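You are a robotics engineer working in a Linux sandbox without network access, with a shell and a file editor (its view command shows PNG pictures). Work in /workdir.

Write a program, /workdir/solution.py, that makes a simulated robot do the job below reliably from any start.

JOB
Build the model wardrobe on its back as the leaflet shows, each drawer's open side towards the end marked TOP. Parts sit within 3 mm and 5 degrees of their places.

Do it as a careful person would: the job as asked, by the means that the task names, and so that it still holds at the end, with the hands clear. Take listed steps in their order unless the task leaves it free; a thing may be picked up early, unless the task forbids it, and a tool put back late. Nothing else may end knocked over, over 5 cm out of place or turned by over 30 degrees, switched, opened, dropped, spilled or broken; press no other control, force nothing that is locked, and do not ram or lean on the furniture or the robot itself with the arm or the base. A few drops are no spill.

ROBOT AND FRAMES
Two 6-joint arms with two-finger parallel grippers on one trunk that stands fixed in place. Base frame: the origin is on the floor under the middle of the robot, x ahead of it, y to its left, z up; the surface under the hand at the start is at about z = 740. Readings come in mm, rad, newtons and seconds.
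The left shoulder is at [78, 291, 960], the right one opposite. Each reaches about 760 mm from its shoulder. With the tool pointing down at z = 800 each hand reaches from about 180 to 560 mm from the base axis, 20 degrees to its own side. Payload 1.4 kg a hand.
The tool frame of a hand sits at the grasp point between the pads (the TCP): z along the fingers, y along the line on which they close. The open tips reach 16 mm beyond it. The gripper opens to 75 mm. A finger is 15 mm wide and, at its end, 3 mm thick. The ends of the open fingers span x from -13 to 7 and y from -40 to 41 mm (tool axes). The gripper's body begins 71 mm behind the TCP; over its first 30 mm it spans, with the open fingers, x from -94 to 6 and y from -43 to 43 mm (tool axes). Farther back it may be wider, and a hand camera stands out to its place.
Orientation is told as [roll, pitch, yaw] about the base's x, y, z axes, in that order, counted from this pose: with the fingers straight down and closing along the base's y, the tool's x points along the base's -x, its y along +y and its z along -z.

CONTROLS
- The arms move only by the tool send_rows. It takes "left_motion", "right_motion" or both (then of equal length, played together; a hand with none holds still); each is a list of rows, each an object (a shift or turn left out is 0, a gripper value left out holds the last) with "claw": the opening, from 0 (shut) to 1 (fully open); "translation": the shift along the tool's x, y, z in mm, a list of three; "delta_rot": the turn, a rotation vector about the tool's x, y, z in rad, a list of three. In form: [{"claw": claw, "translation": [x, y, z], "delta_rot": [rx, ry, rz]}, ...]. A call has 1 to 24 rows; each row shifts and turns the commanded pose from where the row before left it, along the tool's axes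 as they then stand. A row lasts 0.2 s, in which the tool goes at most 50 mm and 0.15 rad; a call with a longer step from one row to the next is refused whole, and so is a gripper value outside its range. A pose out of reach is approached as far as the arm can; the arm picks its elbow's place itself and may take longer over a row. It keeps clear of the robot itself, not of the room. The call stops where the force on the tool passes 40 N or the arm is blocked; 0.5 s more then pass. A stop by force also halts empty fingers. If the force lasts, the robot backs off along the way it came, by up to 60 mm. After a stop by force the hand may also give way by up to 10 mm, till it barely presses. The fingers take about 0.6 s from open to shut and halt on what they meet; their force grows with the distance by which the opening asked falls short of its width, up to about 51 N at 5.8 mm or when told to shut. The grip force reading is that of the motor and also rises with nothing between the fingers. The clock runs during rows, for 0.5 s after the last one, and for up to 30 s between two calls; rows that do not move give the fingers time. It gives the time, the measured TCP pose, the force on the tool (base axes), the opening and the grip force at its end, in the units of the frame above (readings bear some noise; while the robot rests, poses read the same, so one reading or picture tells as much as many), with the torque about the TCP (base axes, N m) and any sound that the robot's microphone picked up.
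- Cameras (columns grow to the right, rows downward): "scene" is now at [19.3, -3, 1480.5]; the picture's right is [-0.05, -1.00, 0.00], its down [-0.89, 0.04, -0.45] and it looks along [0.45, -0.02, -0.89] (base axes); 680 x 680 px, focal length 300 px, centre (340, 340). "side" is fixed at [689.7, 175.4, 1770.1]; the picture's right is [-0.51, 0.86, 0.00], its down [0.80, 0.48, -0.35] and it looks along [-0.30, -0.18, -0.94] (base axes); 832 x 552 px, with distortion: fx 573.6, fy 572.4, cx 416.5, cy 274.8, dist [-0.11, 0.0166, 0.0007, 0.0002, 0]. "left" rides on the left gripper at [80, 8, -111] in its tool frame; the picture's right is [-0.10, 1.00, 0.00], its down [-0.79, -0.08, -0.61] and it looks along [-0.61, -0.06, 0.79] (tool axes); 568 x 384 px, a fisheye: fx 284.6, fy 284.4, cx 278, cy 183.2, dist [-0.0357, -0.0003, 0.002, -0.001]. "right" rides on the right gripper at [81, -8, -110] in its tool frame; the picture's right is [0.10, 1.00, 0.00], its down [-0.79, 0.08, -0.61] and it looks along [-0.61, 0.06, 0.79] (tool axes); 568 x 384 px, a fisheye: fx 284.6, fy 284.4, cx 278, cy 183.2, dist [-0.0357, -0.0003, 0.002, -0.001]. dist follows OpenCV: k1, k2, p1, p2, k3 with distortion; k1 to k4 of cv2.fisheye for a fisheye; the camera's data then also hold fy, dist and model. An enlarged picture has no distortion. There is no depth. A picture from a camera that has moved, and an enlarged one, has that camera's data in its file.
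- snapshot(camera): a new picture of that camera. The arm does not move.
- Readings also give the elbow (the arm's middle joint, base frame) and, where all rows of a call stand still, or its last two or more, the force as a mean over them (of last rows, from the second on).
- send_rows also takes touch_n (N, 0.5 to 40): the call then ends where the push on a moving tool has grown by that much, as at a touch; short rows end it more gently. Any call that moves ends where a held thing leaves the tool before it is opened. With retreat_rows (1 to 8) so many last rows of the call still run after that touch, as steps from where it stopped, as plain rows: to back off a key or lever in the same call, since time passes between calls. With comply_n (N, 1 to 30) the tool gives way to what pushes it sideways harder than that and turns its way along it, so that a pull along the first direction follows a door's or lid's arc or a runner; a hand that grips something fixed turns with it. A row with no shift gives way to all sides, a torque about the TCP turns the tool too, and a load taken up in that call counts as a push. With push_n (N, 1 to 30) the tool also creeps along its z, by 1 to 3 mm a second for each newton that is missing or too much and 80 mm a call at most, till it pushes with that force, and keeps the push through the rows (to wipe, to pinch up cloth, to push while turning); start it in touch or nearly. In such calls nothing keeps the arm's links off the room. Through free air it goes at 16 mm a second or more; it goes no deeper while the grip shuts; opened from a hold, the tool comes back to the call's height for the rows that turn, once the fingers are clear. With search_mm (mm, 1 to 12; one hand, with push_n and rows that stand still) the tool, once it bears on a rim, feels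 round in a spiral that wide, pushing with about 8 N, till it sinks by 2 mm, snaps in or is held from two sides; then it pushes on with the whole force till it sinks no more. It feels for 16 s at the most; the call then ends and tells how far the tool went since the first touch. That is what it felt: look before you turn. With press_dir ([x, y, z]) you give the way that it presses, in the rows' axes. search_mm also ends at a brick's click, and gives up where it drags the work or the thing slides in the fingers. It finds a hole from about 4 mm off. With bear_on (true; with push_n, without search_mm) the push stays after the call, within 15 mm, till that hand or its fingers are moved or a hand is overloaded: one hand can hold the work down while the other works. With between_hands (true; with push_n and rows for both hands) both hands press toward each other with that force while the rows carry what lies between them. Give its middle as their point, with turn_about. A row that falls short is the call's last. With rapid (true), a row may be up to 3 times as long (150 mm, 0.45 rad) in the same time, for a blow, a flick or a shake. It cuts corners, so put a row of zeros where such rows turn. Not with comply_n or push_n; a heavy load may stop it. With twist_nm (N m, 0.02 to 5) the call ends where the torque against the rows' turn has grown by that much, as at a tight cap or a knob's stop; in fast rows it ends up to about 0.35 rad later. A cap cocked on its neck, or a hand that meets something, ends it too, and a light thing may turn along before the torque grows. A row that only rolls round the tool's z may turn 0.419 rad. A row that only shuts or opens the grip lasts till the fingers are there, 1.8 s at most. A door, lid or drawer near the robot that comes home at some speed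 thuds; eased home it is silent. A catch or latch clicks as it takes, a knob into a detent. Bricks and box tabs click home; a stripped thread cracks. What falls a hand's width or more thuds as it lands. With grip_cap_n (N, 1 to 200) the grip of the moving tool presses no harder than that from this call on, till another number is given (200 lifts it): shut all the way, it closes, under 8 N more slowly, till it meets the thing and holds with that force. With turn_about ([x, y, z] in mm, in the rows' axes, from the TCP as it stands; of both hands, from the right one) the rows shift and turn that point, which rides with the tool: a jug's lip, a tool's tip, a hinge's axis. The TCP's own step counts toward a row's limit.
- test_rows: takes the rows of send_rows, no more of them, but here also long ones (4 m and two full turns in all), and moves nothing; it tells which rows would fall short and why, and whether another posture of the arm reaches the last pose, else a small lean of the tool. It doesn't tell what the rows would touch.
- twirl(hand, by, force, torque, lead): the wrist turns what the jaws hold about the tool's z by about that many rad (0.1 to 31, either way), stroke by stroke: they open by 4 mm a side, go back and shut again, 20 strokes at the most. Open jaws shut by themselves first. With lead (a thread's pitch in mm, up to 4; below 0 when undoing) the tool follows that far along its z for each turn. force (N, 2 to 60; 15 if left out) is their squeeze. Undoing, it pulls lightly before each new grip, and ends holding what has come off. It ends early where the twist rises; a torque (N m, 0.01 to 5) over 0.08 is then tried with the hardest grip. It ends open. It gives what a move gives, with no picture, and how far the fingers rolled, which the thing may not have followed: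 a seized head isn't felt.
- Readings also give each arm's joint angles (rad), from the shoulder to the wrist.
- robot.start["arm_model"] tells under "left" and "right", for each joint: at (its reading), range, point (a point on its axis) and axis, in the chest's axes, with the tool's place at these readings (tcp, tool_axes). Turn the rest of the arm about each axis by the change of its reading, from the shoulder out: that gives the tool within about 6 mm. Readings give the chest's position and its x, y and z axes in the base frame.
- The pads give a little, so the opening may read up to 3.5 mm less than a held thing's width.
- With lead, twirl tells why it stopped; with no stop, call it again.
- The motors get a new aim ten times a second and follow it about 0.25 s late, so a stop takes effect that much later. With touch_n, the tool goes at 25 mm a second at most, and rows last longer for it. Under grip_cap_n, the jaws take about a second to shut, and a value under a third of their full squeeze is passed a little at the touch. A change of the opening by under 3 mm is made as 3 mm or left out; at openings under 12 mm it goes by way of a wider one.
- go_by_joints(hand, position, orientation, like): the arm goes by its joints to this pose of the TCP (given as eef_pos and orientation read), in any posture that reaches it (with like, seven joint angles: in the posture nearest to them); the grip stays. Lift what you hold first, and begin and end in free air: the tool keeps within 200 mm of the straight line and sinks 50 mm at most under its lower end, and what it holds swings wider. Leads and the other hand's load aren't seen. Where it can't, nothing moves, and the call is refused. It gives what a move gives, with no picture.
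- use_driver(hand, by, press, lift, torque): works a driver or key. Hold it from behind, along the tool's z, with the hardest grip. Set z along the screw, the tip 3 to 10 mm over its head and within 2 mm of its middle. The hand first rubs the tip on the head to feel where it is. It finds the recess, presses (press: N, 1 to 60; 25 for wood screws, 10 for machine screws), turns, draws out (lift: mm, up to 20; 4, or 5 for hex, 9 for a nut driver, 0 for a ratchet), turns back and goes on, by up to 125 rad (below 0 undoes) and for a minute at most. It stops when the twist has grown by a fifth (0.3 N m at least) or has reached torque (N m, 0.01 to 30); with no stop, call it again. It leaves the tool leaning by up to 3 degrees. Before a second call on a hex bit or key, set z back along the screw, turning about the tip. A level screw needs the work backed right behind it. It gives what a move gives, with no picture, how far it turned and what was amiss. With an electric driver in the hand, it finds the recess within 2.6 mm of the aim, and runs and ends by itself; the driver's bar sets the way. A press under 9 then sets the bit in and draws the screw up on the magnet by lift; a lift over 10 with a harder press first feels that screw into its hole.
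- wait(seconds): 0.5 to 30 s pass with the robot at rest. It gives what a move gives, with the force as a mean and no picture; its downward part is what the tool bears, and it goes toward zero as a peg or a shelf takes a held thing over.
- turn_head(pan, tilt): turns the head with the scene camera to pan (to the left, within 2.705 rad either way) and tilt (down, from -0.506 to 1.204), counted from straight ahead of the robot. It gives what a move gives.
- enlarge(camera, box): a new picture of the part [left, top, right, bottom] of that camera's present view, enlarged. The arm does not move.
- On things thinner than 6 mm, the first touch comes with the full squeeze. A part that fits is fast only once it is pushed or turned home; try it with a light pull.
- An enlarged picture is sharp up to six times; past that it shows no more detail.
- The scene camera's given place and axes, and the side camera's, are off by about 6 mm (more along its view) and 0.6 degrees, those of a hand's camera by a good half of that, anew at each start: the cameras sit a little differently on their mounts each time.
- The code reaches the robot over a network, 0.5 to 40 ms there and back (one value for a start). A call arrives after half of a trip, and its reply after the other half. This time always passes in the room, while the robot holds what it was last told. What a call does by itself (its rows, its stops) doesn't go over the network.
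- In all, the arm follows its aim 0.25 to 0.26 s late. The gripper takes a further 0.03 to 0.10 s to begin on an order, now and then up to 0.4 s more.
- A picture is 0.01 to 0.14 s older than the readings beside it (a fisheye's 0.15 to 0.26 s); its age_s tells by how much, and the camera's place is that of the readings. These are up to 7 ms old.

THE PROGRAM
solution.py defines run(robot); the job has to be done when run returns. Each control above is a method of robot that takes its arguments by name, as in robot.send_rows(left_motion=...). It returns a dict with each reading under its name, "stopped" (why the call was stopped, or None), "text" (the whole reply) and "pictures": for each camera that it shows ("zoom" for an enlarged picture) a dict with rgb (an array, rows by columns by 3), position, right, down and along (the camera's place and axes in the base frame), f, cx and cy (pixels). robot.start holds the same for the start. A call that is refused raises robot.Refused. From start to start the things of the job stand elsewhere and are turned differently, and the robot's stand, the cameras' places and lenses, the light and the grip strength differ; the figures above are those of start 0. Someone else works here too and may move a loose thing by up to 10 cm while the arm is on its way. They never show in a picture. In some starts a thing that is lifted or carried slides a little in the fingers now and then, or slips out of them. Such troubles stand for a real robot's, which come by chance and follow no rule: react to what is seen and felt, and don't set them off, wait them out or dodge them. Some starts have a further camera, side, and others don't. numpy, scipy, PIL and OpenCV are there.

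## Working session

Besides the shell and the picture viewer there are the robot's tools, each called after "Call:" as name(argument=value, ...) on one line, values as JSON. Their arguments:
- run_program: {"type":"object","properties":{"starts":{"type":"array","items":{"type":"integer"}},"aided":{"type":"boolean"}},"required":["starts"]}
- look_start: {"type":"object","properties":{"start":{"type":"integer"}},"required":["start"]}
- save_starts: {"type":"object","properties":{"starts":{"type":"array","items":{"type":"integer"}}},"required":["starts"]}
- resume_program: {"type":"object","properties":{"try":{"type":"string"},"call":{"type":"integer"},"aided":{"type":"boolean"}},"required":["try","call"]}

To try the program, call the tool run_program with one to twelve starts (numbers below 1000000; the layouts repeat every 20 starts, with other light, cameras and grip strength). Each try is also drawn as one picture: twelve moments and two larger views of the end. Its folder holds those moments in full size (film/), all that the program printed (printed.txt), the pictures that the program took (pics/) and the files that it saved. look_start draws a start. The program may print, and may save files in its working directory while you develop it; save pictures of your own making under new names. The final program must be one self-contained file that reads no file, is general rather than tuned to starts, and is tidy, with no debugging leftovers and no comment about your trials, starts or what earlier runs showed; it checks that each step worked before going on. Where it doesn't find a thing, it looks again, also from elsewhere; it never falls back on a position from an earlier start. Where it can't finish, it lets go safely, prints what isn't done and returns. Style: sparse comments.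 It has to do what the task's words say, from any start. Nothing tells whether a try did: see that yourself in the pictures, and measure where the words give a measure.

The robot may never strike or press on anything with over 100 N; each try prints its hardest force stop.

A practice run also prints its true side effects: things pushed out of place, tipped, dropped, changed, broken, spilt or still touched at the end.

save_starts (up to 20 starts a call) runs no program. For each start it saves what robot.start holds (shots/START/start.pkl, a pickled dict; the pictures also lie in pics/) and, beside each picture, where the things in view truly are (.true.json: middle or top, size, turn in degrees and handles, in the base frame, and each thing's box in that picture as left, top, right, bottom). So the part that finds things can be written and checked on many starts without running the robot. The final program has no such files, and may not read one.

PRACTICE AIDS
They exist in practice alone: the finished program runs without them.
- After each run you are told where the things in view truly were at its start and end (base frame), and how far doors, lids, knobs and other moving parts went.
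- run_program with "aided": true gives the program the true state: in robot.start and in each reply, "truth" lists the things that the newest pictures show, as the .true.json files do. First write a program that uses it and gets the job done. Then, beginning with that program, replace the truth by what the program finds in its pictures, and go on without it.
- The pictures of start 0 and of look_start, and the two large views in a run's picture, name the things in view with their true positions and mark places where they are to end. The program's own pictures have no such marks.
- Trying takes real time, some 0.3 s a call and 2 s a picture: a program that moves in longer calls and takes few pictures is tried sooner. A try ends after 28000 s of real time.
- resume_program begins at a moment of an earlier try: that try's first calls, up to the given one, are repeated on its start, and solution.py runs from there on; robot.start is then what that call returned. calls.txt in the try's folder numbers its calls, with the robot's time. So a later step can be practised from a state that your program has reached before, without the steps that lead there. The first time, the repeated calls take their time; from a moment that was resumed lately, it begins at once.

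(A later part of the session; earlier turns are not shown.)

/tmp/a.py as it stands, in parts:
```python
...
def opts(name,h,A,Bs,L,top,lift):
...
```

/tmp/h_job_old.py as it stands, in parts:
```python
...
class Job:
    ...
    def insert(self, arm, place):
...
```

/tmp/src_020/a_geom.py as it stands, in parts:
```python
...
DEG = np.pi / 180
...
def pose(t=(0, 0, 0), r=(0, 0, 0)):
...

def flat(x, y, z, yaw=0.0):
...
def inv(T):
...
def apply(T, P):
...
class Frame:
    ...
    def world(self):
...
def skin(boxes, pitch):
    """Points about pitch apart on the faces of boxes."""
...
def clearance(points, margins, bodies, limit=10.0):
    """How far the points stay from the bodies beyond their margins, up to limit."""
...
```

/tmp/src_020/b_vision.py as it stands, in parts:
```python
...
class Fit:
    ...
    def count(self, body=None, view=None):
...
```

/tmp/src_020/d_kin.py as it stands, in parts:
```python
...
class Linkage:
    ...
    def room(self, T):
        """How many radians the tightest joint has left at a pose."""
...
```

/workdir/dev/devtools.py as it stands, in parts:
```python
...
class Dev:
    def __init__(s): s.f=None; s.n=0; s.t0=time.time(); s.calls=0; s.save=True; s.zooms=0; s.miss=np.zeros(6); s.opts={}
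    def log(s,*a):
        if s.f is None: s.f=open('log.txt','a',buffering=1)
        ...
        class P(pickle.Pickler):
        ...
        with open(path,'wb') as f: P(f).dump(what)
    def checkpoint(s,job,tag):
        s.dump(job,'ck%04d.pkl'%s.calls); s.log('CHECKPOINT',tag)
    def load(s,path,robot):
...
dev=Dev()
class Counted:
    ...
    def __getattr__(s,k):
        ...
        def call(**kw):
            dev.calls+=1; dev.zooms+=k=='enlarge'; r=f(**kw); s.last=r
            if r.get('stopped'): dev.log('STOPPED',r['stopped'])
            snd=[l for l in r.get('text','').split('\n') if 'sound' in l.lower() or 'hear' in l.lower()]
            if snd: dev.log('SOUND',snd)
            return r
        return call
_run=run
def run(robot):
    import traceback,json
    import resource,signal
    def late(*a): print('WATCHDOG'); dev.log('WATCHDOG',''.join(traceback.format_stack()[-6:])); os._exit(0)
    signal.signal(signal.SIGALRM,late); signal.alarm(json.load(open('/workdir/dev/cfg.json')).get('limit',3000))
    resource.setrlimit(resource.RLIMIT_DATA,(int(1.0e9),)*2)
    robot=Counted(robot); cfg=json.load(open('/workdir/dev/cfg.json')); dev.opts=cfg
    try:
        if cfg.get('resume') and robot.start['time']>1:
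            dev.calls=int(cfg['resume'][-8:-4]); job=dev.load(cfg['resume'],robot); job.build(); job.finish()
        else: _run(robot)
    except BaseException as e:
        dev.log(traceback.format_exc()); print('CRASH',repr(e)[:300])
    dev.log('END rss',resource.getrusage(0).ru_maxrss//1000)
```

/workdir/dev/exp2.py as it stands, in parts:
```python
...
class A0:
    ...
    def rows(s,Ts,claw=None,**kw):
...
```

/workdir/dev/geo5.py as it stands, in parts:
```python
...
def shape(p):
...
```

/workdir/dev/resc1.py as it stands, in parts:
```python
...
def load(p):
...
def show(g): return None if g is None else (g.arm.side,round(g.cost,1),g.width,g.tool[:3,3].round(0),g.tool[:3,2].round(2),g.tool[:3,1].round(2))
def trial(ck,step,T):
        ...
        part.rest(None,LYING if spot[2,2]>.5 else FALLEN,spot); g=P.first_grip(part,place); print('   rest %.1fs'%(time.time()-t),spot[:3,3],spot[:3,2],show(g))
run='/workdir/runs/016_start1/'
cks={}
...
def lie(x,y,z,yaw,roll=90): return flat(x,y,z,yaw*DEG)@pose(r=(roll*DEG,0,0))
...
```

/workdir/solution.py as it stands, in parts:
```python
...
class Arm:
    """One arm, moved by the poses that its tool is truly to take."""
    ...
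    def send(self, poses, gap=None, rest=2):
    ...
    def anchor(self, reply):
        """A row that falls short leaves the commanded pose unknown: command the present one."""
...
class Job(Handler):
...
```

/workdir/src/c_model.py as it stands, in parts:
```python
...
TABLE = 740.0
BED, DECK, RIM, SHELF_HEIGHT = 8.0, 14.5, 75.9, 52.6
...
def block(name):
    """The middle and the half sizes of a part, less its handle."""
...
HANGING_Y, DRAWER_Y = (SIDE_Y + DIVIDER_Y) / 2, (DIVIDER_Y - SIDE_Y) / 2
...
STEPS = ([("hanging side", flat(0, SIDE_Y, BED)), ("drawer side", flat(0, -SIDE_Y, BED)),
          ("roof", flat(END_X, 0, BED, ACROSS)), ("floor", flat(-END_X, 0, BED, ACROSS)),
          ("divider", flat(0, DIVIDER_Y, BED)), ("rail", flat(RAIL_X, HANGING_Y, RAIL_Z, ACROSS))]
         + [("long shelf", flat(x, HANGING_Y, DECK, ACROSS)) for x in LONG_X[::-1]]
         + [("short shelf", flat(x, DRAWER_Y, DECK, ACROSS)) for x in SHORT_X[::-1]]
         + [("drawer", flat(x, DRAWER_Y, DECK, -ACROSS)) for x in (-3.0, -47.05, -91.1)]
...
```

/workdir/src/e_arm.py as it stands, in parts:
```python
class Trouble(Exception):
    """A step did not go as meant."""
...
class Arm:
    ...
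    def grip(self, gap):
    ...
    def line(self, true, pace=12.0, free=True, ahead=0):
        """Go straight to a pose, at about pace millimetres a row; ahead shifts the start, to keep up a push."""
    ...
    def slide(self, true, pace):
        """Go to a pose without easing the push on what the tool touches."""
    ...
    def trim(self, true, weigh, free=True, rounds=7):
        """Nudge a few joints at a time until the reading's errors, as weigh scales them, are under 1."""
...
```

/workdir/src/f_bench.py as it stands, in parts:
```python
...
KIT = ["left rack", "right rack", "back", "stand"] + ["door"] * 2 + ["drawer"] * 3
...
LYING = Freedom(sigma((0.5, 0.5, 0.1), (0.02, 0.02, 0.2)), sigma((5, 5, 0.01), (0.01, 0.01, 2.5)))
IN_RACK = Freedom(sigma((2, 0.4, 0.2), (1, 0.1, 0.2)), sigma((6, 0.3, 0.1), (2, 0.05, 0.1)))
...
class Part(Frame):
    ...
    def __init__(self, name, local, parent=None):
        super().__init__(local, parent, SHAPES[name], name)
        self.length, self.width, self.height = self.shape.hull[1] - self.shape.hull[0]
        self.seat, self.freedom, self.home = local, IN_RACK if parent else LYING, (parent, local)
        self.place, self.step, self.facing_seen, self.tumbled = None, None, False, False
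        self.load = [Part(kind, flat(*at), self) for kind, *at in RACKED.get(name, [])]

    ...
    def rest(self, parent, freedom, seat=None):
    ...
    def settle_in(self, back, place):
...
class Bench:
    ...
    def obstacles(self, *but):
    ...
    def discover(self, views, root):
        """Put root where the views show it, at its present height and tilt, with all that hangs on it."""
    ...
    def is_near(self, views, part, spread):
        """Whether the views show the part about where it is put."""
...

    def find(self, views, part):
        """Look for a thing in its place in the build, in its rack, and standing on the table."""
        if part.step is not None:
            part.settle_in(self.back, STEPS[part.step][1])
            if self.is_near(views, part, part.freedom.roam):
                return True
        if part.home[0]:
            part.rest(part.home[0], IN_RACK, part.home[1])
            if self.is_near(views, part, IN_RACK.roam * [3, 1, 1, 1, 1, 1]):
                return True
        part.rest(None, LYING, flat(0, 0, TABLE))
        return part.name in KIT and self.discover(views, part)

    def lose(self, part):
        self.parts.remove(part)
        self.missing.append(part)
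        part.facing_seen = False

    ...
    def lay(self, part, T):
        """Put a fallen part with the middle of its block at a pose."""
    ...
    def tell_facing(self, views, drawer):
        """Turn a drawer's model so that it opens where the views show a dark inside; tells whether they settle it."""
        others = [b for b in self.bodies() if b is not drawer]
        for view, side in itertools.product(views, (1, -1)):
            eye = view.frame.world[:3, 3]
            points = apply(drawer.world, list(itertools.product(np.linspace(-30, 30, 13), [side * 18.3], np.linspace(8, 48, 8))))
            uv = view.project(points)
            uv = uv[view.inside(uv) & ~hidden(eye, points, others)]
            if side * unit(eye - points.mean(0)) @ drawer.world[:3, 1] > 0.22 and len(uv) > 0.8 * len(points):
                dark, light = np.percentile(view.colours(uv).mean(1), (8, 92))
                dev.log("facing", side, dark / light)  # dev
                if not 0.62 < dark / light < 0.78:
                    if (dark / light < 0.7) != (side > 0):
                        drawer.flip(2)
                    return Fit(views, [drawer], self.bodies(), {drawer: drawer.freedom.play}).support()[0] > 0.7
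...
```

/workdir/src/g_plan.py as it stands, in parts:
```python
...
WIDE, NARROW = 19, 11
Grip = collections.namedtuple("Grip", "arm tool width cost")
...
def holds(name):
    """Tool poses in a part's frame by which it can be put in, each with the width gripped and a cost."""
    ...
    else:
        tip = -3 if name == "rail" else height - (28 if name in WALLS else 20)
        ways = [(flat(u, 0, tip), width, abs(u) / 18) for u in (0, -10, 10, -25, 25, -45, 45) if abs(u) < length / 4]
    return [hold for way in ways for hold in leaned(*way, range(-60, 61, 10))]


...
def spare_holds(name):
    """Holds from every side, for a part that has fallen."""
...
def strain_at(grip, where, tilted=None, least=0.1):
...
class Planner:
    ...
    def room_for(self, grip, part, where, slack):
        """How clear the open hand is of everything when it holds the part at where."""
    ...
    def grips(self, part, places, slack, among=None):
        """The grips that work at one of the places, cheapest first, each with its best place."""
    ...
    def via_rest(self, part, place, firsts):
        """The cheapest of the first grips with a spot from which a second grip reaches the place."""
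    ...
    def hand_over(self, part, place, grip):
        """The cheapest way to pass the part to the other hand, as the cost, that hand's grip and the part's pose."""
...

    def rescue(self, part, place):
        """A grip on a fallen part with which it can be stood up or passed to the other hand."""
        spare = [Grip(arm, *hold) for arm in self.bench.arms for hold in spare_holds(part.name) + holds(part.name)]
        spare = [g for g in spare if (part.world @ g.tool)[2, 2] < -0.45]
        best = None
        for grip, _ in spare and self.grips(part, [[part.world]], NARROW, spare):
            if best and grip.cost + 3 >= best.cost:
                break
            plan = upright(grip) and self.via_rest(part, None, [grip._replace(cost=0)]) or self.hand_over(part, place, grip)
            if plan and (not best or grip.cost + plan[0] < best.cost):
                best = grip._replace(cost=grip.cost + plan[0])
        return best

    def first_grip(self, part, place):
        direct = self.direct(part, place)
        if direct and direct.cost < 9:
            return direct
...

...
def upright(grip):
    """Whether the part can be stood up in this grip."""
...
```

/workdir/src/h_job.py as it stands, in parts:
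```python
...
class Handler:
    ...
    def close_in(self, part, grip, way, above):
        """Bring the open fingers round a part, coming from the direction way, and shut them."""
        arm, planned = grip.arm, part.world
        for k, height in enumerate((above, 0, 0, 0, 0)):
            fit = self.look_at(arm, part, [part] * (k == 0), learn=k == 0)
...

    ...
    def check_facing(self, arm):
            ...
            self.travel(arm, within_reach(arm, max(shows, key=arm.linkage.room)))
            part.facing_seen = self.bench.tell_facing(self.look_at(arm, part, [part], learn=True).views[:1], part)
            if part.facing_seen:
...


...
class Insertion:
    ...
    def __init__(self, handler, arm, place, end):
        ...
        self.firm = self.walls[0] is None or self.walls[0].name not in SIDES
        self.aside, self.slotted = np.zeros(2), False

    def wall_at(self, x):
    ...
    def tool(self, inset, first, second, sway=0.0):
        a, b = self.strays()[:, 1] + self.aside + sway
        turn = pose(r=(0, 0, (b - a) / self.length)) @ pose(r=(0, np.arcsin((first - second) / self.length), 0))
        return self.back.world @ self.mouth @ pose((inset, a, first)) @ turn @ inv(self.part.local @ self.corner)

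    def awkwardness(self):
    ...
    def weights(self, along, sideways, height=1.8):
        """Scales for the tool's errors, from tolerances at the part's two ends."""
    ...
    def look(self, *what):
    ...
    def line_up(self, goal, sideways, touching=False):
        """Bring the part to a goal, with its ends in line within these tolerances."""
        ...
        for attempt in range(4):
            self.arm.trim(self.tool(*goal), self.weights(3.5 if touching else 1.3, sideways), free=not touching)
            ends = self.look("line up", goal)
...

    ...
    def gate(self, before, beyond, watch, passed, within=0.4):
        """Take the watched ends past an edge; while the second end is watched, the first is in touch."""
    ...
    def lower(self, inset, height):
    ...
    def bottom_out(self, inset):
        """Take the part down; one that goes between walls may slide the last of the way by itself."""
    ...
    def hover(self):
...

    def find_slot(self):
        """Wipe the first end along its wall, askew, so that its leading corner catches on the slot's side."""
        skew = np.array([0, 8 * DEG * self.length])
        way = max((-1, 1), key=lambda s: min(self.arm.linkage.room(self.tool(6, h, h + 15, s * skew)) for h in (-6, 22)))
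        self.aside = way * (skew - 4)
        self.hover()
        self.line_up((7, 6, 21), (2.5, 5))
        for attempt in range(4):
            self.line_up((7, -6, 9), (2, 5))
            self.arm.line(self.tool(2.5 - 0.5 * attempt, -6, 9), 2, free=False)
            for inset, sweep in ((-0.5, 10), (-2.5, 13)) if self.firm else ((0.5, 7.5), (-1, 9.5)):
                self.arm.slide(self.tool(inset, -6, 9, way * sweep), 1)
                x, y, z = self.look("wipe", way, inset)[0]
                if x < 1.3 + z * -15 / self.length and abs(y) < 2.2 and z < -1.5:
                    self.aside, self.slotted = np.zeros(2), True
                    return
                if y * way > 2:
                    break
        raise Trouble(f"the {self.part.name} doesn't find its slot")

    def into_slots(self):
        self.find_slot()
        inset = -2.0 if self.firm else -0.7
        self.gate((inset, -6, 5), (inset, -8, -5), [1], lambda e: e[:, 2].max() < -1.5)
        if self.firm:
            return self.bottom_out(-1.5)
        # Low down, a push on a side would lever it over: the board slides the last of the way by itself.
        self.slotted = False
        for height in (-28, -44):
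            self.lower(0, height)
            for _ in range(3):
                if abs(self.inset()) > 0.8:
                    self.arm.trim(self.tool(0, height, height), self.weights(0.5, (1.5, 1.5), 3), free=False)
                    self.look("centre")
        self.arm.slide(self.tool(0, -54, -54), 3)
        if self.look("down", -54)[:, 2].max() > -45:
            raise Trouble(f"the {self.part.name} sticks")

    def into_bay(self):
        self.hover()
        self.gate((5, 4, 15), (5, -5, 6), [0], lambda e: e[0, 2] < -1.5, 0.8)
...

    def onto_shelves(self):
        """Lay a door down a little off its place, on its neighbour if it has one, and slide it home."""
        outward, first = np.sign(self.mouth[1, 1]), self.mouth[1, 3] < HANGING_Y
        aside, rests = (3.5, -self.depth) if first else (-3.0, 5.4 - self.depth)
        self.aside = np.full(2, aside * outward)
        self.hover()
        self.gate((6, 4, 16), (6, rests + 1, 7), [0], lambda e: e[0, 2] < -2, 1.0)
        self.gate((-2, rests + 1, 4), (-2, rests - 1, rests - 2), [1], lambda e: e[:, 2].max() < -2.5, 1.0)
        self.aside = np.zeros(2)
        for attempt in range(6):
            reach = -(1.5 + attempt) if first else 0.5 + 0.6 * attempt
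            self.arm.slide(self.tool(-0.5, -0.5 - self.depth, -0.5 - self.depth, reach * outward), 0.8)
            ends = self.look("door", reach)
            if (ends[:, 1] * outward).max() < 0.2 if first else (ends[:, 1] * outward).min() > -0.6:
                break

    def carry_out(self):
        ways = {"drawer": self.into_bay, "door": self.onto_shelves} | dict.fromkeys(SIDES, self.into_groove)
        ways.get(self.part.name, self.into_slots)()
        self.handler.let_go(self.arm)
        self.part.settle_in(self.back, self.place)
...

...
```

```bash
cd /workdir; cp -r src /tmp/src_022; python3 - <<'E'
def sub(p,old,new):
    s=open(p).read(); assert s.count(old)==1,(p,old,s.count(old)); open(p,'w').write(s.replace(old,new))
H='src/h_job.py'; B='src/f_bench.py'
sub(H,"learn=True).views[:1], part)","learn=True).views, part)")
sub(B,"if not 0.62 < dark / light < 0.78:\n                    if (dark / light < 0.7)","if not 0.57 < dark / light < 0.73:\n                    if (dark / light < 0.65)")
sub(H,"self.aside, self.slotted = np.zeros(2), False\n","self.aside, self.roll, self.slotted = np.zeros(2), 0.0, False\n")
sub(H,"pose(r=(0, np.arcsin((first - second) / self.length), 0))\n        return self.back.world @ self.mouth @ pose((inset, a, first)) @ turn @ inv(self.part.local @ self.corner)",
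      "pose(r=(0, np.arcsin((first - second) / self.length), 0))\n        where = pose((inset, a, first)) @ turn @ pose(r=(self.roll, 0, 0))\n        return self.back.world @ self.mouth @ where @ inv(self.part.local @ self.corner)")
sub(H,"self.weights(3.5 if touching else 1.3, sideways)","self.weights((3.5 if self.firm else 2.0) if touching else 1.3, sideways)")
s=open(H).read()
a=s.index("    def find_slot(self):"); b=s.index("    def into_bay(self):")
s=s[:a]+'''    def find_slot(self):
        """Wipe the first end along its wall, askew, till its leading corner catches on the slot's side; ease off to let it in."""
        skew = np.array([0, 8 * DEG * self.length])
        way = max((-1, 1), key=lambda s: min(self.arm.linkage.room(self.tool(6, h, h + 15, s * skew)) for h in (-6, 22)))
        self.aside = way * (skew - 4)
        self.hover()
        self.line_up((7, 6, 21), (2.5, 5))
        for attempt in range(4):
            self.line_up((7, -6, 9), (2, 5))
            self.arm.line(self.tool(2.5 - 0.5 * attempt, -6, 9), 2, free=False)
            for again, (inset, sweep) in enumerate(((-0.5, 10), (-2.5, 13)) if self.firm else ((0.5, 7.5), (-0.5, 9.5))):
                self.arm.slide(self.tool(inset, -6, 9, way * sweep), 1)
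                self.arm.slide(self.tool(inset - (2 if self.firm else 0.5), -6, 9, way * (5 if self.firm else 4)), 1)
                x, y, z = self.look("wipe", way, inset)[0]
                if x + z * 15 / self.length < (2.1 if again and abs(y) < 0.8 else 1.3) and abs(y) < 2.2 and z < -1.5:
                    self.aside = np.zeros(2)
                    return
                if y * way > 2:
                    break
        raise Trouble(f"the {self.part.name} doesn't find its slot")

    def into_slots(self):
        self.find_slot()
        inset, self.slotted = -2.0 if self.firm else -1.3, self.firm
        self.gate((inset, -6, 5), (inset, -8, -5), [1], lambda e: e[:, 2].max() < -1.5, 0.4 if self.firm else 0.7)
        self.bottom_out(-1.5) if self.firm else self.between_sides()

    def centre(self, height):
        for _ in range(3):
            if abs(self.inset()) > 0.8:
                self.arm.trim(self.tool(0, height, height), self.weights(0.5, (1.5, 1.5), 3), free=False)
                self.look("centre")
        return self.ends()

    def between_sides(self):
        """Sway an end that is not in its slot till the loose side falls onto it; then go down without levering a side over."""
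        self.lower(0, -16)
        for attempt in range(6):
            ends = self.centre(-16)
            out = ends[:, 0] * [1, -1] > 1.8
            if not out.any():
                break
            if attempt == 5:
                raise Trouble(f"the {self.part.name} doesn't find its slot")
            self.arm.slide(self.tool(0, -16, -16, -np.sign(ends[:, 1]) * out * (1.5 + 0.5 * attempt)), 0.4)
            self.look("sway", out)
        for height in (-30, -44):
            self.lower(0, height)
            self.centre(height)
        self.arm.slide(self.tool(0, -54, -54), 3)
        if self.look("down", -54)[:, 2].max() > -45:
            raise Trouble(f"the {self.part.name} sticks")

'''+s[b:]
a=s.index("    def onto_shelves(self):"); b=s.index("    def carry_out(self):")
s=s[:a]+'''    def onto_shelves(self):
        """Dip a door's outer edge in, slide it to its wall, and lay the door down along that."""
        wallward = np.sign(self.mouth[1, 1] * (self.mouth[1, 3] - HANGING_Y))
        self.aside, self.roll = np.full(2, -3.5 * wallward), -6 * DEG * wallward
        self.hover()
        self.gate((6, 7, 18), (6, -2.5, 9), [0], lambda e: e[0, 2] < 0, 1.2)
        self.gate((-2, -2.5, 7), (-2, -2.5, -2.5), [1], lambda e: e[:, 2].max() < 0, 1.2)
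        self.aside, tilted = np.zeros(2), self.roll
        for attempt in range(5):
            self.roll = tilted
            self.arm.line(self.tool(-0.5, -2, -2, -wallward), 2, free=False)
            self.arm.slide(self.tool(-0.5, -2, -2, (2.5 + attempt) * wallward), 1)
            if (self.look("door")[:, 1] * wallward).min() > -0.4 - 0.2 * attempt:
                self.roll = 0.0
                self.arm.slide(self.tool(-0.5, -0.5 - self.depth, -0.5 - self.depth, 2 * wallward), 1.5)
                if self.look("door down")[:, 2].max() < 2.8 - self.depth:
                    return
        raise Trouble("the door doesn't go down")

'''+s[b:]
open(H,'w').write(s)
sub(H,"""        ways = {"drawer": self.into_bay""","""        self.part.over_place = True
        ways = {"drawer": self.into_bay""")
sub(H,"""        arm, planned = grip.arm, part.world
""","""        arm, planned, part.over_place = grip.arm, part.world, False
""")
sub(B,"""        self.place, self.step, self.facing_seen, self.tumbled = None, None, False, False
""","""        self.place = self.step = None
        self.facing_seen = self.tumbled = self.over_place = False
""")
s=open(B).read()
a=s.index("    def find(self, views, part):"); b=s.index("    def lose(self, part):")
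s=s[:a]+'''    def find(self, views, part):
        """Look for a thing in its rack, in its place in the build, and standing on the table."""
        if part.home[0]:
            part.rest(part.home[0], IN_RACK, part.home[1])
            if self.is_near(views, part, IN_RACK.roam * [3, 1, 1, 1, 1, 1]):
                return True
        if part.over_place:
            part.settle_in(self.back, STEPS[part.step][1])
            if self.is_near(views, part, part.freedom.roam):
                return True
        part.rest(None, LYING, flat(0, 0, TABLE))
        return part.name in KIT and self.discover(views, part)

'''+s[b:]
open(B,'w').write(s)
E
grep -n "def onto_shelves" -B3 src/h_job.py | head; python3 dev/names.py | head
```

```text
393-        self.gate((-1.5, -5, -3), (-1.5, -18, -15), [0, 1], lambda e: e[:, 2].max() < -11, 0.5)
394-        self.bottom_out(-1.5)
395-
396:    def onto_shelves(self):
unused local corners in carve
unused local i in carve
unused local level in template
unused local lying in spot
unused local tool in jacobian
unused local lead in line
unused local first in follow
unused local last in follow
unused local ys in tiles
unused local top in has_handle
```

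```bash
cd /workdir; sed -i "s#run='/workdir/runs/016_start1/'#run='/workdir/runs/022_start6/'#" dev/resc1.py; OMP_NUM_THREADS=1 timeout 550 python3 dev/resc1.py 2>&1 | cut -c1-220
```

```text
{0: '0000', 1: '0093', 2: '0154', 3: '0353', 4: '0442', 5: '0497', 6: '0549', 7: '0603', 8: '0652', 9: '0700', 10: '0749', 11: '0799', 12: '0857', 13: '0941', 14: '1042'}
[('left rack', array([464., 209.]), 0), ('right rack', array([ 462., -241.]), 0), ('back', array([364., -20.]), 0), ('stand', array([466., 420.]), 0), ('door', array([270., 307.]), 85), ('door', array([441., 344.]), 2), 
drawer side [364.24 -19.98 759.  ] 2.0s ('left', np.float64(8.8), np.float64(67.9), array([-4., 15., 34.]), array([ 0.34, -0.94,  0.  ]), array([ 0.,  0., -1.])) False
   pass 0.1s 2.8 ('right', np.float64(2.8), np.float64(8.85), array([44.,  0., 56.]), array([ 0.,  0., -1.]), array([0., 1., 0.])) [269.08  22.39 894.28] [ 0.24 -0.66  0.71]
   insert
drawer side [364.24 -19.98 759.  ] 4.7s ('right', np.float64(10.7), np.float64(67.9), array([ 28., -14.,  34.]), array([0., 1., 0.]), array([0., 0., 1.])) False
   pass 0.1s 5.1 ('left', 5.1, np.float64(8.85), array([-15.,   0.,  57.]), array([ 0.5 ,  0.  , -0.87]), array([0., 1., 0.])) [277.08 -26.63 908.4 ] [0.35 0.71 0.61]
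   insert
drawer side [364.24 -39.98 759.  ] 1.9s ('left', np.float64(8.3), np.float64(67.9), array([ 1., 14., 34.]), array([ 0., -1.,  0.]), array([0., 0., 1.])) False
   pass 0.2s 3.0 ('right', 3.0, np.float64(8.85), array([42.,  0., 57.]), array([ 0.17,  0.  , -0.98]), array([0., 1., 0.])) [266.66 -71.81 879.58] [ 0.3  -0.65  0.7 ]
   insert
long shelf [260.  200.  742.9] 1.0s None None
short shelf [ 260.  -200.   742.9] 1.3s None None
rail [260. 200. 744.] 3.4s ('left', np.float64(5.5), np.float64(8.0), array([-27.,   0.,  17.]), array([ 0.,  0., -1.]), array([0., 1., 0.])) True
   insert
drawer [ 280.  -400.   758.3] 0.5s ('right', np.float64(2.7), np.float64(58.2), array([-27.,  16.,  29.]), array([ 0., -1.,  0.]), array([0., 0., 1.])) False
   pass 0.1s 1.6 ('left', 0.5, 7.5, array([-3.,  0., 78.]), array([ 0.17,  0.  , -0.98]), array([0., 1., 0.])) [ 324.67 -122.08  890.1 ] [-0.67  0.55  0.5 ]
   insert
drawer [ 280.  -400.   758.3] 0.5s ('right', np.float64(2.2), np.float64(58.2), array([-27., -16.,  29.]), array([0., 1., 0.]), array([-0.,  0., -1.])) False
   pass 0.1s 1.1 ('left', 0.5, 7.5, array([-3.,  0., 78.]), array([ 0.17,  0.  , -0.98]), array([0., 1., 0.])) [298.66  56.39 878.55] [0.3  0.65 0.7 ]
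   insert
door [280. 250. 748.] 1.4s ('right', np.float64(11.4), np.float64(59.1), array([-79.,  -0., -14.]), array([0.34, 0.  , 0.94]), array([ 0., -1.,  0.])) False
   pass 0.2s 2.8 ('left', 0.0, 7.5, array([  1., -15.,  25.]), array([ 0.,  0., -1.]), array([-0., -1.,  0.])) [376.62 -88.61 972.53] [-0.06  0.99  0.16]
   insert
```

```bash
cd /workdir; cat > dev/resc2.py <<'E'
import sys; sys.path.insert(0,'/workdir/dev')
from resc1 import *
for step,T in ((6,lie(260,200,TABLE+2.9,30)),(8,lie(260,-200,TABLE+2.9,70)),(8,lie(280,-330,TABLE+2.9,10))):
    job=load(cks[step]); b=job.bench; P=job.planner
    name,place=STEPS[step]
    part=next(p for p in b.parts if p.name==name and p.place is None)
    b.lay(part,T); part.step=step
    spare = [Grip(arm, *hold) for arm in b.arms for hold in spare_holds(part.name) + holds(part.name)]
    spare = [g for g in spare if (part.world @ g.tool)[2, 2] < -0.45]
    print(len(spare),sum(strain_at(g,part.world)<99 for g in spare),np.sort([P.room_for(g,part,part.world,NARROW) for g in spare])[::-1][:300:20])
    for g,_ in P.grips(part, [[part.world]], NARROW, spare):
        plan=P.hand_over(part,place,g); print(show(g),plan and round(plan[0],1))
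E
OMP_NUM_THREADS=1 timeout 550 python3 dev/resc2.py 2>&1 | tail -n +3 | cut -c1-220
```

```text
376 105 [ -1.86  -1.95  -3.06  -3.16  -3.57  -4.02  -7.09  -9.17 -12.48 -13.81 -16.48 -22.57 -32.84 -39.34 -48.89]
376 88 [  5.05  -0.04  -3.91  -5.28  -8.49  -9.16  -9.45  -9.96 -10.19 -10.44 -11.22 -11.69 -11.89 -11.99 -12.26]
('left', np.float64(6.7), np.float64(52.6), array([12., 15., 26.]), array([-0.34, -0.94,  0.  ]), array([0., 0., 1.])) None
('left', np.float64(7.8), np.float64(52.6), array([12., 17., 26.]), array([-0.34, -0.94,  0.  ]), array([0., 0., 1.])) None
376 48 [ -8.21  -9.45  -9.95 -10.27 -10.4  -10.51 -10.68 -10.86 -11.05 -11.35 -12.52 -13.82 -16.1  -25.22 -38.42]
```

```bash
cd /workdir; python3 - <<'E'
def sub(p,old,new):
    s=open(p).read(); assert s.count(old)==1,(p,old,s.count(old)); open(p,'w').write(s.replace(old,new))
G='src/g_plan.py'
sub(G,"if abs(u) < length / 4]","if abs(u) < length / 2 - 14]")
s=open(G).read()
a=s.index("    def rescue(self"); b=s.index("    def first_grip(self")
s=s[:a]+'''    def rescue(self, part, place):
        """A grip on a fallen part with which it can be stood up or passed to the other hand, or else moved into the open."""
        spare = [Grip(arm, *hold) for arm in self.bench.arms for hold in spare_holds(part.name) + holds(part.name)]
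        spare = [g._replace(cost=g.cost + strain_at(g, part.world)) for g in spare if (part.world @ g.tool)[2, 2] < -0.45]
        rooms = [(g, self.room_for(g, part, part.world, NARROW)) for g in spare if g.cost < np.inf]
        best = None
        for grip in sorted((g._replace(cost=g.cost + 6 - room) for g, room in rooms if room > -0.5), key=lambda g: g.cost)[:40]:
            if best and grip.cost + 3 >= best.cost:
                break
            plan = self.via_rest(part, None, [grip._replace(cost=0)]) if upright(grip) else self.hand_over(part, place, grip._replace(cost=0))
            cost = grip.cost + (plan[0] if plan else 30)
            if not best or cost < best.cost:
                best = grip._replace(cost=cost)
        return best

'''+s[b:]
open(G,'w').write(s)
E
cat > dev/resc2.py <<'E'
import sys; sys.path.insert(0,'/workdir/dev')
from resc1 import *
rng=np.random.default_rng(int(sys.argv[1]))
for step in map(int,sys.argv[2:]):
    for k in range(200):
        job=load(cks[min(step,14)]); b=job.bench
        name,place=STEPS[step]
        part=next(p for p in b.parts if p.name==name and p.place is None)
        a=part.world[:2,3]; c=(b.back.world@place)[:2,3]; xy=a+(c-a)*rng.random()+rng.normal(size=2)*40
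        half=block(name)[1]; roll=168 if name=='door' else 0 if name=='rail' else rng.choice([-90,90])
        z=8 if name=='door' else half[1]
        ok=False
        for floor in (0,DECK):
            T=lie(*xy,TABLE+floor+z+.1,rng.uniform(0,360),roll); b.lay(part,T)
            pts=apply(part.world,skin([part.shape.hull],8))
            if clearance(pts,np.zeros(len(pts)),b.obstacles(part),10)>0.01 and (floor==0 or np.abs(apply(inv(b.back.world),T[:3,3])[:2]).max()<100): ok=True; break
        if ok: break
    trial(cks[min(step,14)],step,T)
E
(OMP_NUM_THREADS=1 timeout 280 python3 dev/resc2.py 1 0 1 2 3 4 5 6 7 8 9 10 11 12 13 14 15 16 2>&1 | tail -n +3 | sed 's/np.float64//g; s/array//g' | cut -c1-150 > /tmp/r1.txt &  OMP_NUM_THREADS=1 timeout 280 python3 dev/resc2.py 2 2 4 6 7 8 9 10 11 6 7 8 9 2>&1 | tail -n +3 | sed 's/np.float64//g; s/array//g' | cut -c1-150 > /tmp/r2.txt; wait); cat /tmp/r1.txt /tmp/r2.txt | grep -v "^   insert" | cut -c1-110
```

```text
Traceback (most recent call last):
  File "/workdir/dev/resc2.py", line 8, in <module>
    part=next(p for p in b.parts if p.name==name and p.place is None)
StopIteration
roof [573.52  -2.87 744.52] 0.5s None None
divider [409.23 -64.82 759.02] 0.9s None None
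long shelf [394.33  31.8  757.45] 1.2s None None
long shelf [360.7   47.84 757.45] 1.2s None None
short shelf [424.16 -76.81 757.45] 1.1s None None
short shelf [ 296.75 -221.43  742.95] 1.4s ('right', (6.5), (52.6), ([ 22., -14.,  26.]), ([0., 1., 0.]), ([0.
   pass 0.1s 3.4 ('left', 3.4, (5.7), ([-29.,   0.,  50.]), ([ 0.34,  0.  , -0.94]), ([0., 1., 0.])) [293.38 -
   rest 1.9s [380. 430. 740.] [0. 0. 1.] ('left', (0.6), (5.7), ([-3.,  0., 50.]), ([ 0.17,  0.  , -0.98]), ([
short shelf [ 613.5  -261.57  742.95] 0.6s None None
short shelf [ 614.77 -259.55  742.95] 1.0s ('right', (7.6), (52.6), ([-27., -15.,  26.]), ([0.34, 0.94, 0.  ])
   pass 0.1s 2.5 ('left', (2.5), (5.7), ([24.,  0., 49.]), ([ 0.,  0., -1.]), ([0., 1., 0.])) [296.97 -20.85 8
   rest 2.1s [295. 160. 740.] [0. 0. 1.] ('left', 0.5, (5.7), ([-3.,  0., 50.]), ([ 0.17,  0.  , -0.98]), ([0.
long shelf [377.73  34.42 757.45] 1.2s None None
long shelf [322.94  13.91 757.45] 1.0s None None
short shelf [ 430.47 -140.43  757.45] 1.0s None None
short shelf [ 285.05 -199.18  742.95] 0.8s None None
```

```bash
cd /workdir; python3 - <<'E'
p='dev/devtools.py'; s=open(p).read()
s=s.replace("""            dev.calls+=1; dev.zooms+=k=='enlarge'; r=f(**kw); s.last=r
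""","""            if k=='send_rows': dev.sabotage(kw)
            dev.calls+=1; dev.zooms+=k=='enlarge'; r=f(**kw); s.last=r
""")
s=s.replace("""    def checkpoint(s,job,tag):
""","""    def sabotage(s,kw):
        job=getattr(s,'job',None)
        if job is None: return
        (key,rows),=kw.items(); arm=job.bench.arms[key.startswith('right')]
        if s.reshut is arm: rows[0].setdefault('claw',0); s.reshut=None
        if not arm.held or arm.held.step not in s.drops: return
        if s.fuse is None: s.fuse=int(s.rng.integers(*s.opts.get('fuse',[5,36]))); s.log('FUSE',s.fuse)
        for i,row in enumerate(rows):
            s.fuse-=np.linalg.norm(row['translation'])>2
            if s.fuse<=0:
                row['claw']=min((arm.held_width+9)/75,1); s.fuse=None; s.drops.remove(arm.held.step); s.log('DROP',arm.held.name,i,len(rows))
                if i+2<len(rows): rows[i+2]['claw']=0; del rows[i+5:]; s.cut=True
                else: s.reshut=arm
                s.dropped=True
                return
    def checkpoint(s,job,tag):
        s.job=job
        if s.opts.get('skip') and 4<tag[0]<17 and job.setbacks[tag[0]]>4.5 and not any(a.held for a in job.bench.arms):
            s.log('SKIP',tag[0]); s.skipped.add(tag[0]); job.target=None
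            for p in job.bench.parts+job.bench.missing:
                if p.step==tag[0]: p.step=None
""")
s=s.replace("s.opts={}\n","s.opts={}; s.drops=[]; s.fuse=s.reshut=None; s.rng=np.random.default_rng(); s.skipped=set(); s.dropped=False\n",1)
s=s.replace("""_run=run
""","""_open=Job.open_steps
Job.open_steps=lambda self:[k for k in _open(self) if k not in dev.skipped]
_note=Arm.note
def _noted(self,reply):
    _note(self,reply)
    if dev.dropped:
        dev.dropped=False; self.anchor(reply); self.adrift=False
        self.send([],0,rest=3)
        raise Trouble('(dev) dropped')
Arm.note=_noted
_run=run
""")
s=s.replace("""    try:
        if cfg.get('resume')""","""    for k,drops in enumerate(cfg.get('drops',[])):
        try: os.mkdir('/tmp/slot_%s_%d'%(cfg['tag'],k))
        except FileExistsError: continue
        dev.drops=list(drops); dev.log('DROPS',drops); break
    try:
        if cfg.get('resume')""")
open(p,'w').write(s)
E
cat dev/build.sh; echo '{"upto":17,"limit":3300,"skip":1,"tag":"a","drops":[[0,5,7,9,12,15],[2,6,8,10,13,16],[5,6,9,11,14,15],[4,7,8,12,16]]}' > dev/cfg.json; dev/build.sh dev/devtools.py; python3 -c "import ast;ast.parse(open('solution.py').read())"; df -h /workdir | tail -1; rm -rf runs/016_* runs/019_*
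```

```text
#!/bin/bash
# usage: build.sh [extra files]
cd /workdir; cat src/*.py "$@" > solution.py; python3 -c "import ast;ast.parse(open('/workdir/solution.py').read())" && wc -l solution.py
2526 solution.py
/dev/vda        252G  8.7G   73G  11% /
```

Call:
run_program(starts=[12,13,15,17])

```text
start 12: the program ran to its end; ended at 346 s after 214 calls; force stops 0; side effects: none; picture: runs/023_start12/film.png
truly, at the start (base frame, mm): grooved back panel middle [409.0, -17.0, 747.0], turned -97.0 degrees; hanging bay side middle [463.0, 145.0, 782.0], turned -90.0 degrees; drawer bay side middle [463.0, -225.0, 782.0], turned -90.0 degrees; model floor board middle [463.0, 185.0, 782.0], turned -90.0 degrees; model roof board middle [463.0, 225.0, 782.0], turned -90.0 degrees; model divider middle [463.0, -185.0, 782.0], turned -90.0 degrees; model clothes rail middle [465.0, 414.0, 762.0], turned -90.0 degrees; long model shelf middle [387.0, 265.0, 774.0], turned -90.0 degrees; long model shelf middle [539.0, 265.0, 774.0], turned -90.0 degrees; short model shelf middle [390.0, -265.0, 774.0], turned -90.0 degrees; short model shelf middle [536.0, -265.0, 774.0], turned -90.0 degrees; short model shelf middle [390.0, -305.0, 774.0], turned -90.0 degrees; short model shelf middle [536.0, -305.0, 774.0], turned -90.0 degrees; model drawer insert middle [432.0, -436.0, 776.0], turned 75.0 degrees; model drawer insert middle [638.0, -451.0, 776.0], turned -75.0 degrees; model drawer insert middle [680.0, -240.0, 776.0], turned -31.0 degrees
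truly, at the end (base frame, mm): grooved back panel middle [375.0, -19.0, 747.0], turned -96.0 degrees; hanging bay side middle [265.0, -473.0, 744.0], turned -15.0 degrees; drawer bay side middle [463.0, -225.0, 782.0], turned -90.0 degrees; model floor board middle [463.0, 185.0, 782.0], turned -90.0 degrees; model roof board middle [463.0, 225.0, 782.0], turned -90.0 degrees; model divider middle [463.0, -185.0, 782.0], turned -90.0 degrees; model clothes rail middle [465.0, 414.0, 762.0], turned -90.0 degrees; long model shelf middle [387.0, 265.0, 774.0], turned -90.0 degrees; long model shelf middle [539.0, 265.0, 774.0], turned -90.0 degrees; short model shelf middle [390.0, -265.0, 774.0], turned -90.0 degrees; short model shelf middle [536.0, -265.0, 774.0], turned -90.0 degrees; short model shelf middle [390.0, -305.0, 774.0], turned -90.0 degrees; short model shelf middle [536.0, -305.0, 774.0], turned -90.0 degrees; model drawer insert middle [432.0, -436.0, 776.0], turned 75.0 degrees; model drawer insert middle [638.0, -451.0, 776.0], turned -75.0 degrees; model drawer insert middle [680.0, -240.0, 776.0], turned -31.0 degrees
Setback: (dev) dropped.
Setback: the hanging side lies another way round.
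Setback: there is no clear way for the hand.
Setback: there is no clear way for the hand.
Setback: there is no clear way for the hand.
Not done: hanging side, drawer side, roof, floor, divider, rail, long shelf, long shelf, short shelf, short shelf, short shelf, short shelf, drawer, drawer, drawer, door, door.

start 13: the program ran to its end; ended at 1356 s after 1056 calls; force stops 0; side effects: mw drawer1 is still touched; picture: runs/023_start13/film.png
truly, at the start (base frame, mm): grooved back panel middle [406.0, -17.0, 747.0], turned -85.0 degrees; hanging bay side middle [413.0, 145.0, 782.0], turned -90.0 degrees; drawer bay side middle [413.0, -225.0, 782.0], turned -90.0 degrees; model floor board middle [413.0, 185.0, 782.0], turned -90.0 degrees; model roof board middle [413.0, 225.0, 782.0], turned -90.0 degrees; model divider middle [413.0, -185.0, 782.0], turned -90.0 degrees; model clothes rail middle [415.0, 414.0, 762.0], turned -90.0 degrees; long model shelf middle [337.0, 265.0, 774.0], turned -90.0 degrees; long model shelf middle [489.0, 265.0, 774.0], turned -90.0 degrees; short model shelf middle [340.0, -265.0, 774.0], turned -90.0 degrees; short model shelf middle [486.0, -265.0, 774.0], turned -90.0 degrees; short model shelf middle [340.0, -305.0, 774.0], turned -90.0 degrees; short model shelf middle [486.0, -305.0, 774.0], turned -90.0 degrees; model drawer insert middle [382.0, -379.0, 776.0], turned 7.0 degrees; model drawer insert middle [242.0, -482.0, 776.0], turned -38.0 degrees; model drawer insert middle [577.0, -443.0, 776.0], turned -175.0 degrees
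truly, at the end (base frame, mm): grooved back panel middle [368.0, -22.0, 747.0], turned -85.0 degrees; hanging bay side middle [358.0, 85.0, 782.0], turned -85.0 degrees; drawer bay side middle [377.0, -129.0, 782.0], turned -85.0 degrees; model floor board middle [253.0, -31.0, 782.0], turned 5.0 degrees; model roof board middle [482.0, -12.0, 782.0], turned 5.0 degrees; model divider middle [370.0, -44.0, 782.0], turned -85.0 degrees; model clothes rail middle [407.0, 24.0, 788.0], turned -175.0 degrees; long model shelf middle [294.0, 15.0, 781.0], turned 5.0 degrees; long model shelf middle [439.0, 27.0, 781.0], turned -175.0 degrees; short model shelf middle [440.0, -71.0, 758.0], turned 115.0 degrees; short model shelf middle [348.0, -88.0, 781.0], turned 4.0 degrees; short model shelf middle [392.0, -85.0, 781.0], turned 5.0 degrees; short model shelf middle [304.0, -92.0, 781.0], turned 5.0 degrees; model drawer insert middle [382.0, -379.0, 776.0], turned 7.0 degrees; model drawer insert middle [424.0, -195.0, 868.0], turned 108.0 degrees; model drawer insert middle [577.0, -443.0, 776.0], turned -175.0 degrees
Setback: (dev) dropped.
Setback: (dev) dropped.
Setback: (dev) dropped.
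Setback: no hand can take the short shelf where it is.
Setback: no hand can take the short shelf where it is.
Setback: no hand can take the short shelf where it is.
Setback: (dev) dropped.
Setback: the right arm fell short.
Setback: the right arm fell short.
Setback: the right arm fell short.
Setback: the right arm fell short.
Setback: the right arm fell short.
The left hand is not clear: the right arm fell short.
The right hand is not clear: the right arm fell short.
Not done: drawer, drawer, drawer, door, door.

start 15: the program ran to its end; ended at 2627 s after 2208 calls; force stops 0; side effects: none; picture: runs/023_start15/film.png
truly, at the start (base frame, mm): grooved back panel middle [408.0, -25.0, 747.0], turned -91.0 degrees; hanging bay side middle [463.0, 145.0, 782.0], turned -90.0 degrees; drawer bay side middle [463.0, -225.0, 782.0], turned -90.0 degrees; model floor board middle [463.0, 185.0, 782.0], turned -90.0 degrees; model roof board middle [463.0, 225.0, 782.0], turned -90.0 degrees; model divider middle [463.0, -185.0, 782.0], turned -90.0 degrees; model clothes rail middle [465.0, 414.0, 762.0], turned -90.0 degrees; long model shelf middle [387.0, 265.0, 774.0], turned -90.0 degrees; long model shelf middle [539.0, 265.0, 774.0], turned -90.0 degrees; short model shelf middle [390.0, -265.0, 774.0], turned -90.0 degrees; short model shelf middle [536.0, -265.0, 774.0], turned -90.0 degrees; short model shelf middle [390.0, -305.0, 774.0], turned -90.0 degrees; short model shelf middle [536.0, -305.0, 774.0], turned -90.0 degrees; model drawer insert middle [305.0, -398.0, 776.0], turned 29.0 degrees; model drawer insert middle [585.0, -482.0, 776.0], turned 67.0 degrees; model drawer insert middle [499.0, -387.0, 776.0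], turned -179.0 degrees
truly, at the end (base frame, mm): grooved back panel middle [366.0, -25.0, 747.0], turned -92.0 degrees; hanging bay side middle [369.0, 84.0, 782.0], turned -92.0 degrees; drawer bay side middle [362.0, -132.0, 782.0], turned -92.0 degrees; model floor board middle [251.0, -21.0, 782.0], turned -2.0 degrees; model roof board middle [480.0, -28.0, 782.0], turned -2.0 degrees; model divider middle [365.0, -46.0, 782.0], turned -92.0 degrees; model clothes rail middle [410.0, 16.0, 774.0], turned 169.0 degrees; long model shelf middle [442.0, 16.0, 781.0], turned 178.0 degrees; long model shelf middle [297.0, 20.0, 781.0], turned 179.0 degrees; short model shelf middle [429.0, -91.0, 781.0], turned -2.0 degrees; short model shelf middle [339.0, -88.0, 781.0], turned -2.0 degrees; short model shelf middle [245.0, -322.0, 743.0], turned -2.0 degrees; short model shelf middle [257.0, -81.0, 796.0], turned -2.0 degrees; model drawer insert middle [317.0, -87.0, 791.0], turned -92.0 degrees; model drawer insert middle [250.0, -473.0, 777.0], turned 0.0 degrees; model drawer insert middle [361.0, -89.0, 791.0], turned -92.0 degrees
Setback: (dev) dropped.
Setback: the dropped rail is not to be made out.
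Setback: the dropped rail is not to be made out.
Setback: (dev) dropped.
Setback: (dev) dropped.
Setback: no hand can take the short shelf where it is.
Setback: no hand can take the short shelf where it is.
Setback: no hand can take the short shelf where it is.
Setback: (dev) dropped.
Setback: no hand can take the short shelf where it is.
Setback: no hand can take the short shelf where it is.
Setback: no hand can take the short shelf where it is.
Setback: (dev) dropped.
Setback: (dev) dropped.
The wardrobe is built.

start 17: the program ran to its end; ended at 1589 s after 1303 calls; force stops 0; side effects: none; picture: runs/023_start17/film.png
truly, at the start (base frame, mm): grooved back panel middle [418.0, -16.0, 747.0], turned -94.0 degrees; hanging bay side middle [463.0, 145.0, 782.0], turned -90.0 degrees; drawer bay side middle [463.0, -225.0, 782.0], turned -90.0 degrees; model floor board middle [463.0, 185.0, 782.0], turned -90.0 degrees; model roof board middle [463.0, 225.0, 782.0], turned -90.0 degrees; model divider middle [463.0, -185.0, 782.0], turned -90.0 degrees; model clothes rail middle [465.0, 414.0, 762.0], turned -90.0 degrees; long model shelf middle [387.0, 265.0, 774.0], turned -90.0 degrees; long model shelf middle [539.0, 265.0, 774.0], turned -90.0 degrees; short model shelf middle [390.0, -265.0, 774.0], turned -90.0 degrees; short model shelf middle [536.0, -265.0, 774.0], turned -90.0 degrees; short model shelf middle [390.0, -305.0, 774.0], turned -90.0 degrees; short model shelf middle [536.0, -305.0, 774.0], turned -90.0 degrees; model drawer insert middle [342.0, -529.0, 776.0], turned 15.0 degrees; model drawer insert middle [478.0, -387.0, 776.0], turned -133.0 degrees; model drawer insert middle [501.0, -515.0, 776.0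], turned 149.0 degrees
truly, at the end (base frame, mm): grooved back panel middle [367.0, -19.0, 747.0], turned -94.0 degrees; hanging bay side middle [374.0, 88.0, 782.0], turned -94.0 degrees; drawer bay side middle [359.0, -127.0, 782.0], turned -94.0 degrees; model floor board middle [253.0, -11.0, 782.0], turned -4.0 degrees; model roof board middle [481.0, -27.0, 782.0], turned -4.0 degrees; model divider middle [365.0, -41.0, 782.0], turned -94.0 degrees; model clothes rail middle [413.0, 20.0, 788.0], turned 176.0 degrees; long model shelf middle [445.0, 18.0, 781.0], turned 176.0 degrees; long model shelf middle [300.0, 28.0, 781.0], turned 176.0 degrees; short model shelf middle [451.0, -242.0, 751.0], turned 175.0 degrees; short model shelf middle [293.0, -79.0, 781.0], turned -4.0 degrees; short model shelf middle [382.0, -85.0, 781.0], turned -4.0 degrees; short model shelf middle [394.0, -362.0, 743.0], turned 73.0 degrees; model drawer insert middle [271.0, -77.0, 791.0], turned -94.0 degrees; model drawer insert middle [315.0, -80.0, 791.0], turned -94.0 degrees; model drawer insert middle [358.0, -83.0, 791.0], turned -94.0 degrees
Setback: (dev) dropped.
Setback: (dev) dropped.
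Setback: (dev) dropped.
Setback: no hand can take the short shelf where it is.
Setback: no hand can take the short shelf where it is.
Setback: no hand can take the short shelf where it is.
Setback: (dev) dropped.
Setback: no hand can take the short shelf where it is.
Setback: no hand can take the short shelf where it is.
Setback: no hand can take the short shelf where it is.
Setback: (dev) dropped.
Setback: (dev) dropped.
The wardrobe is built.
```

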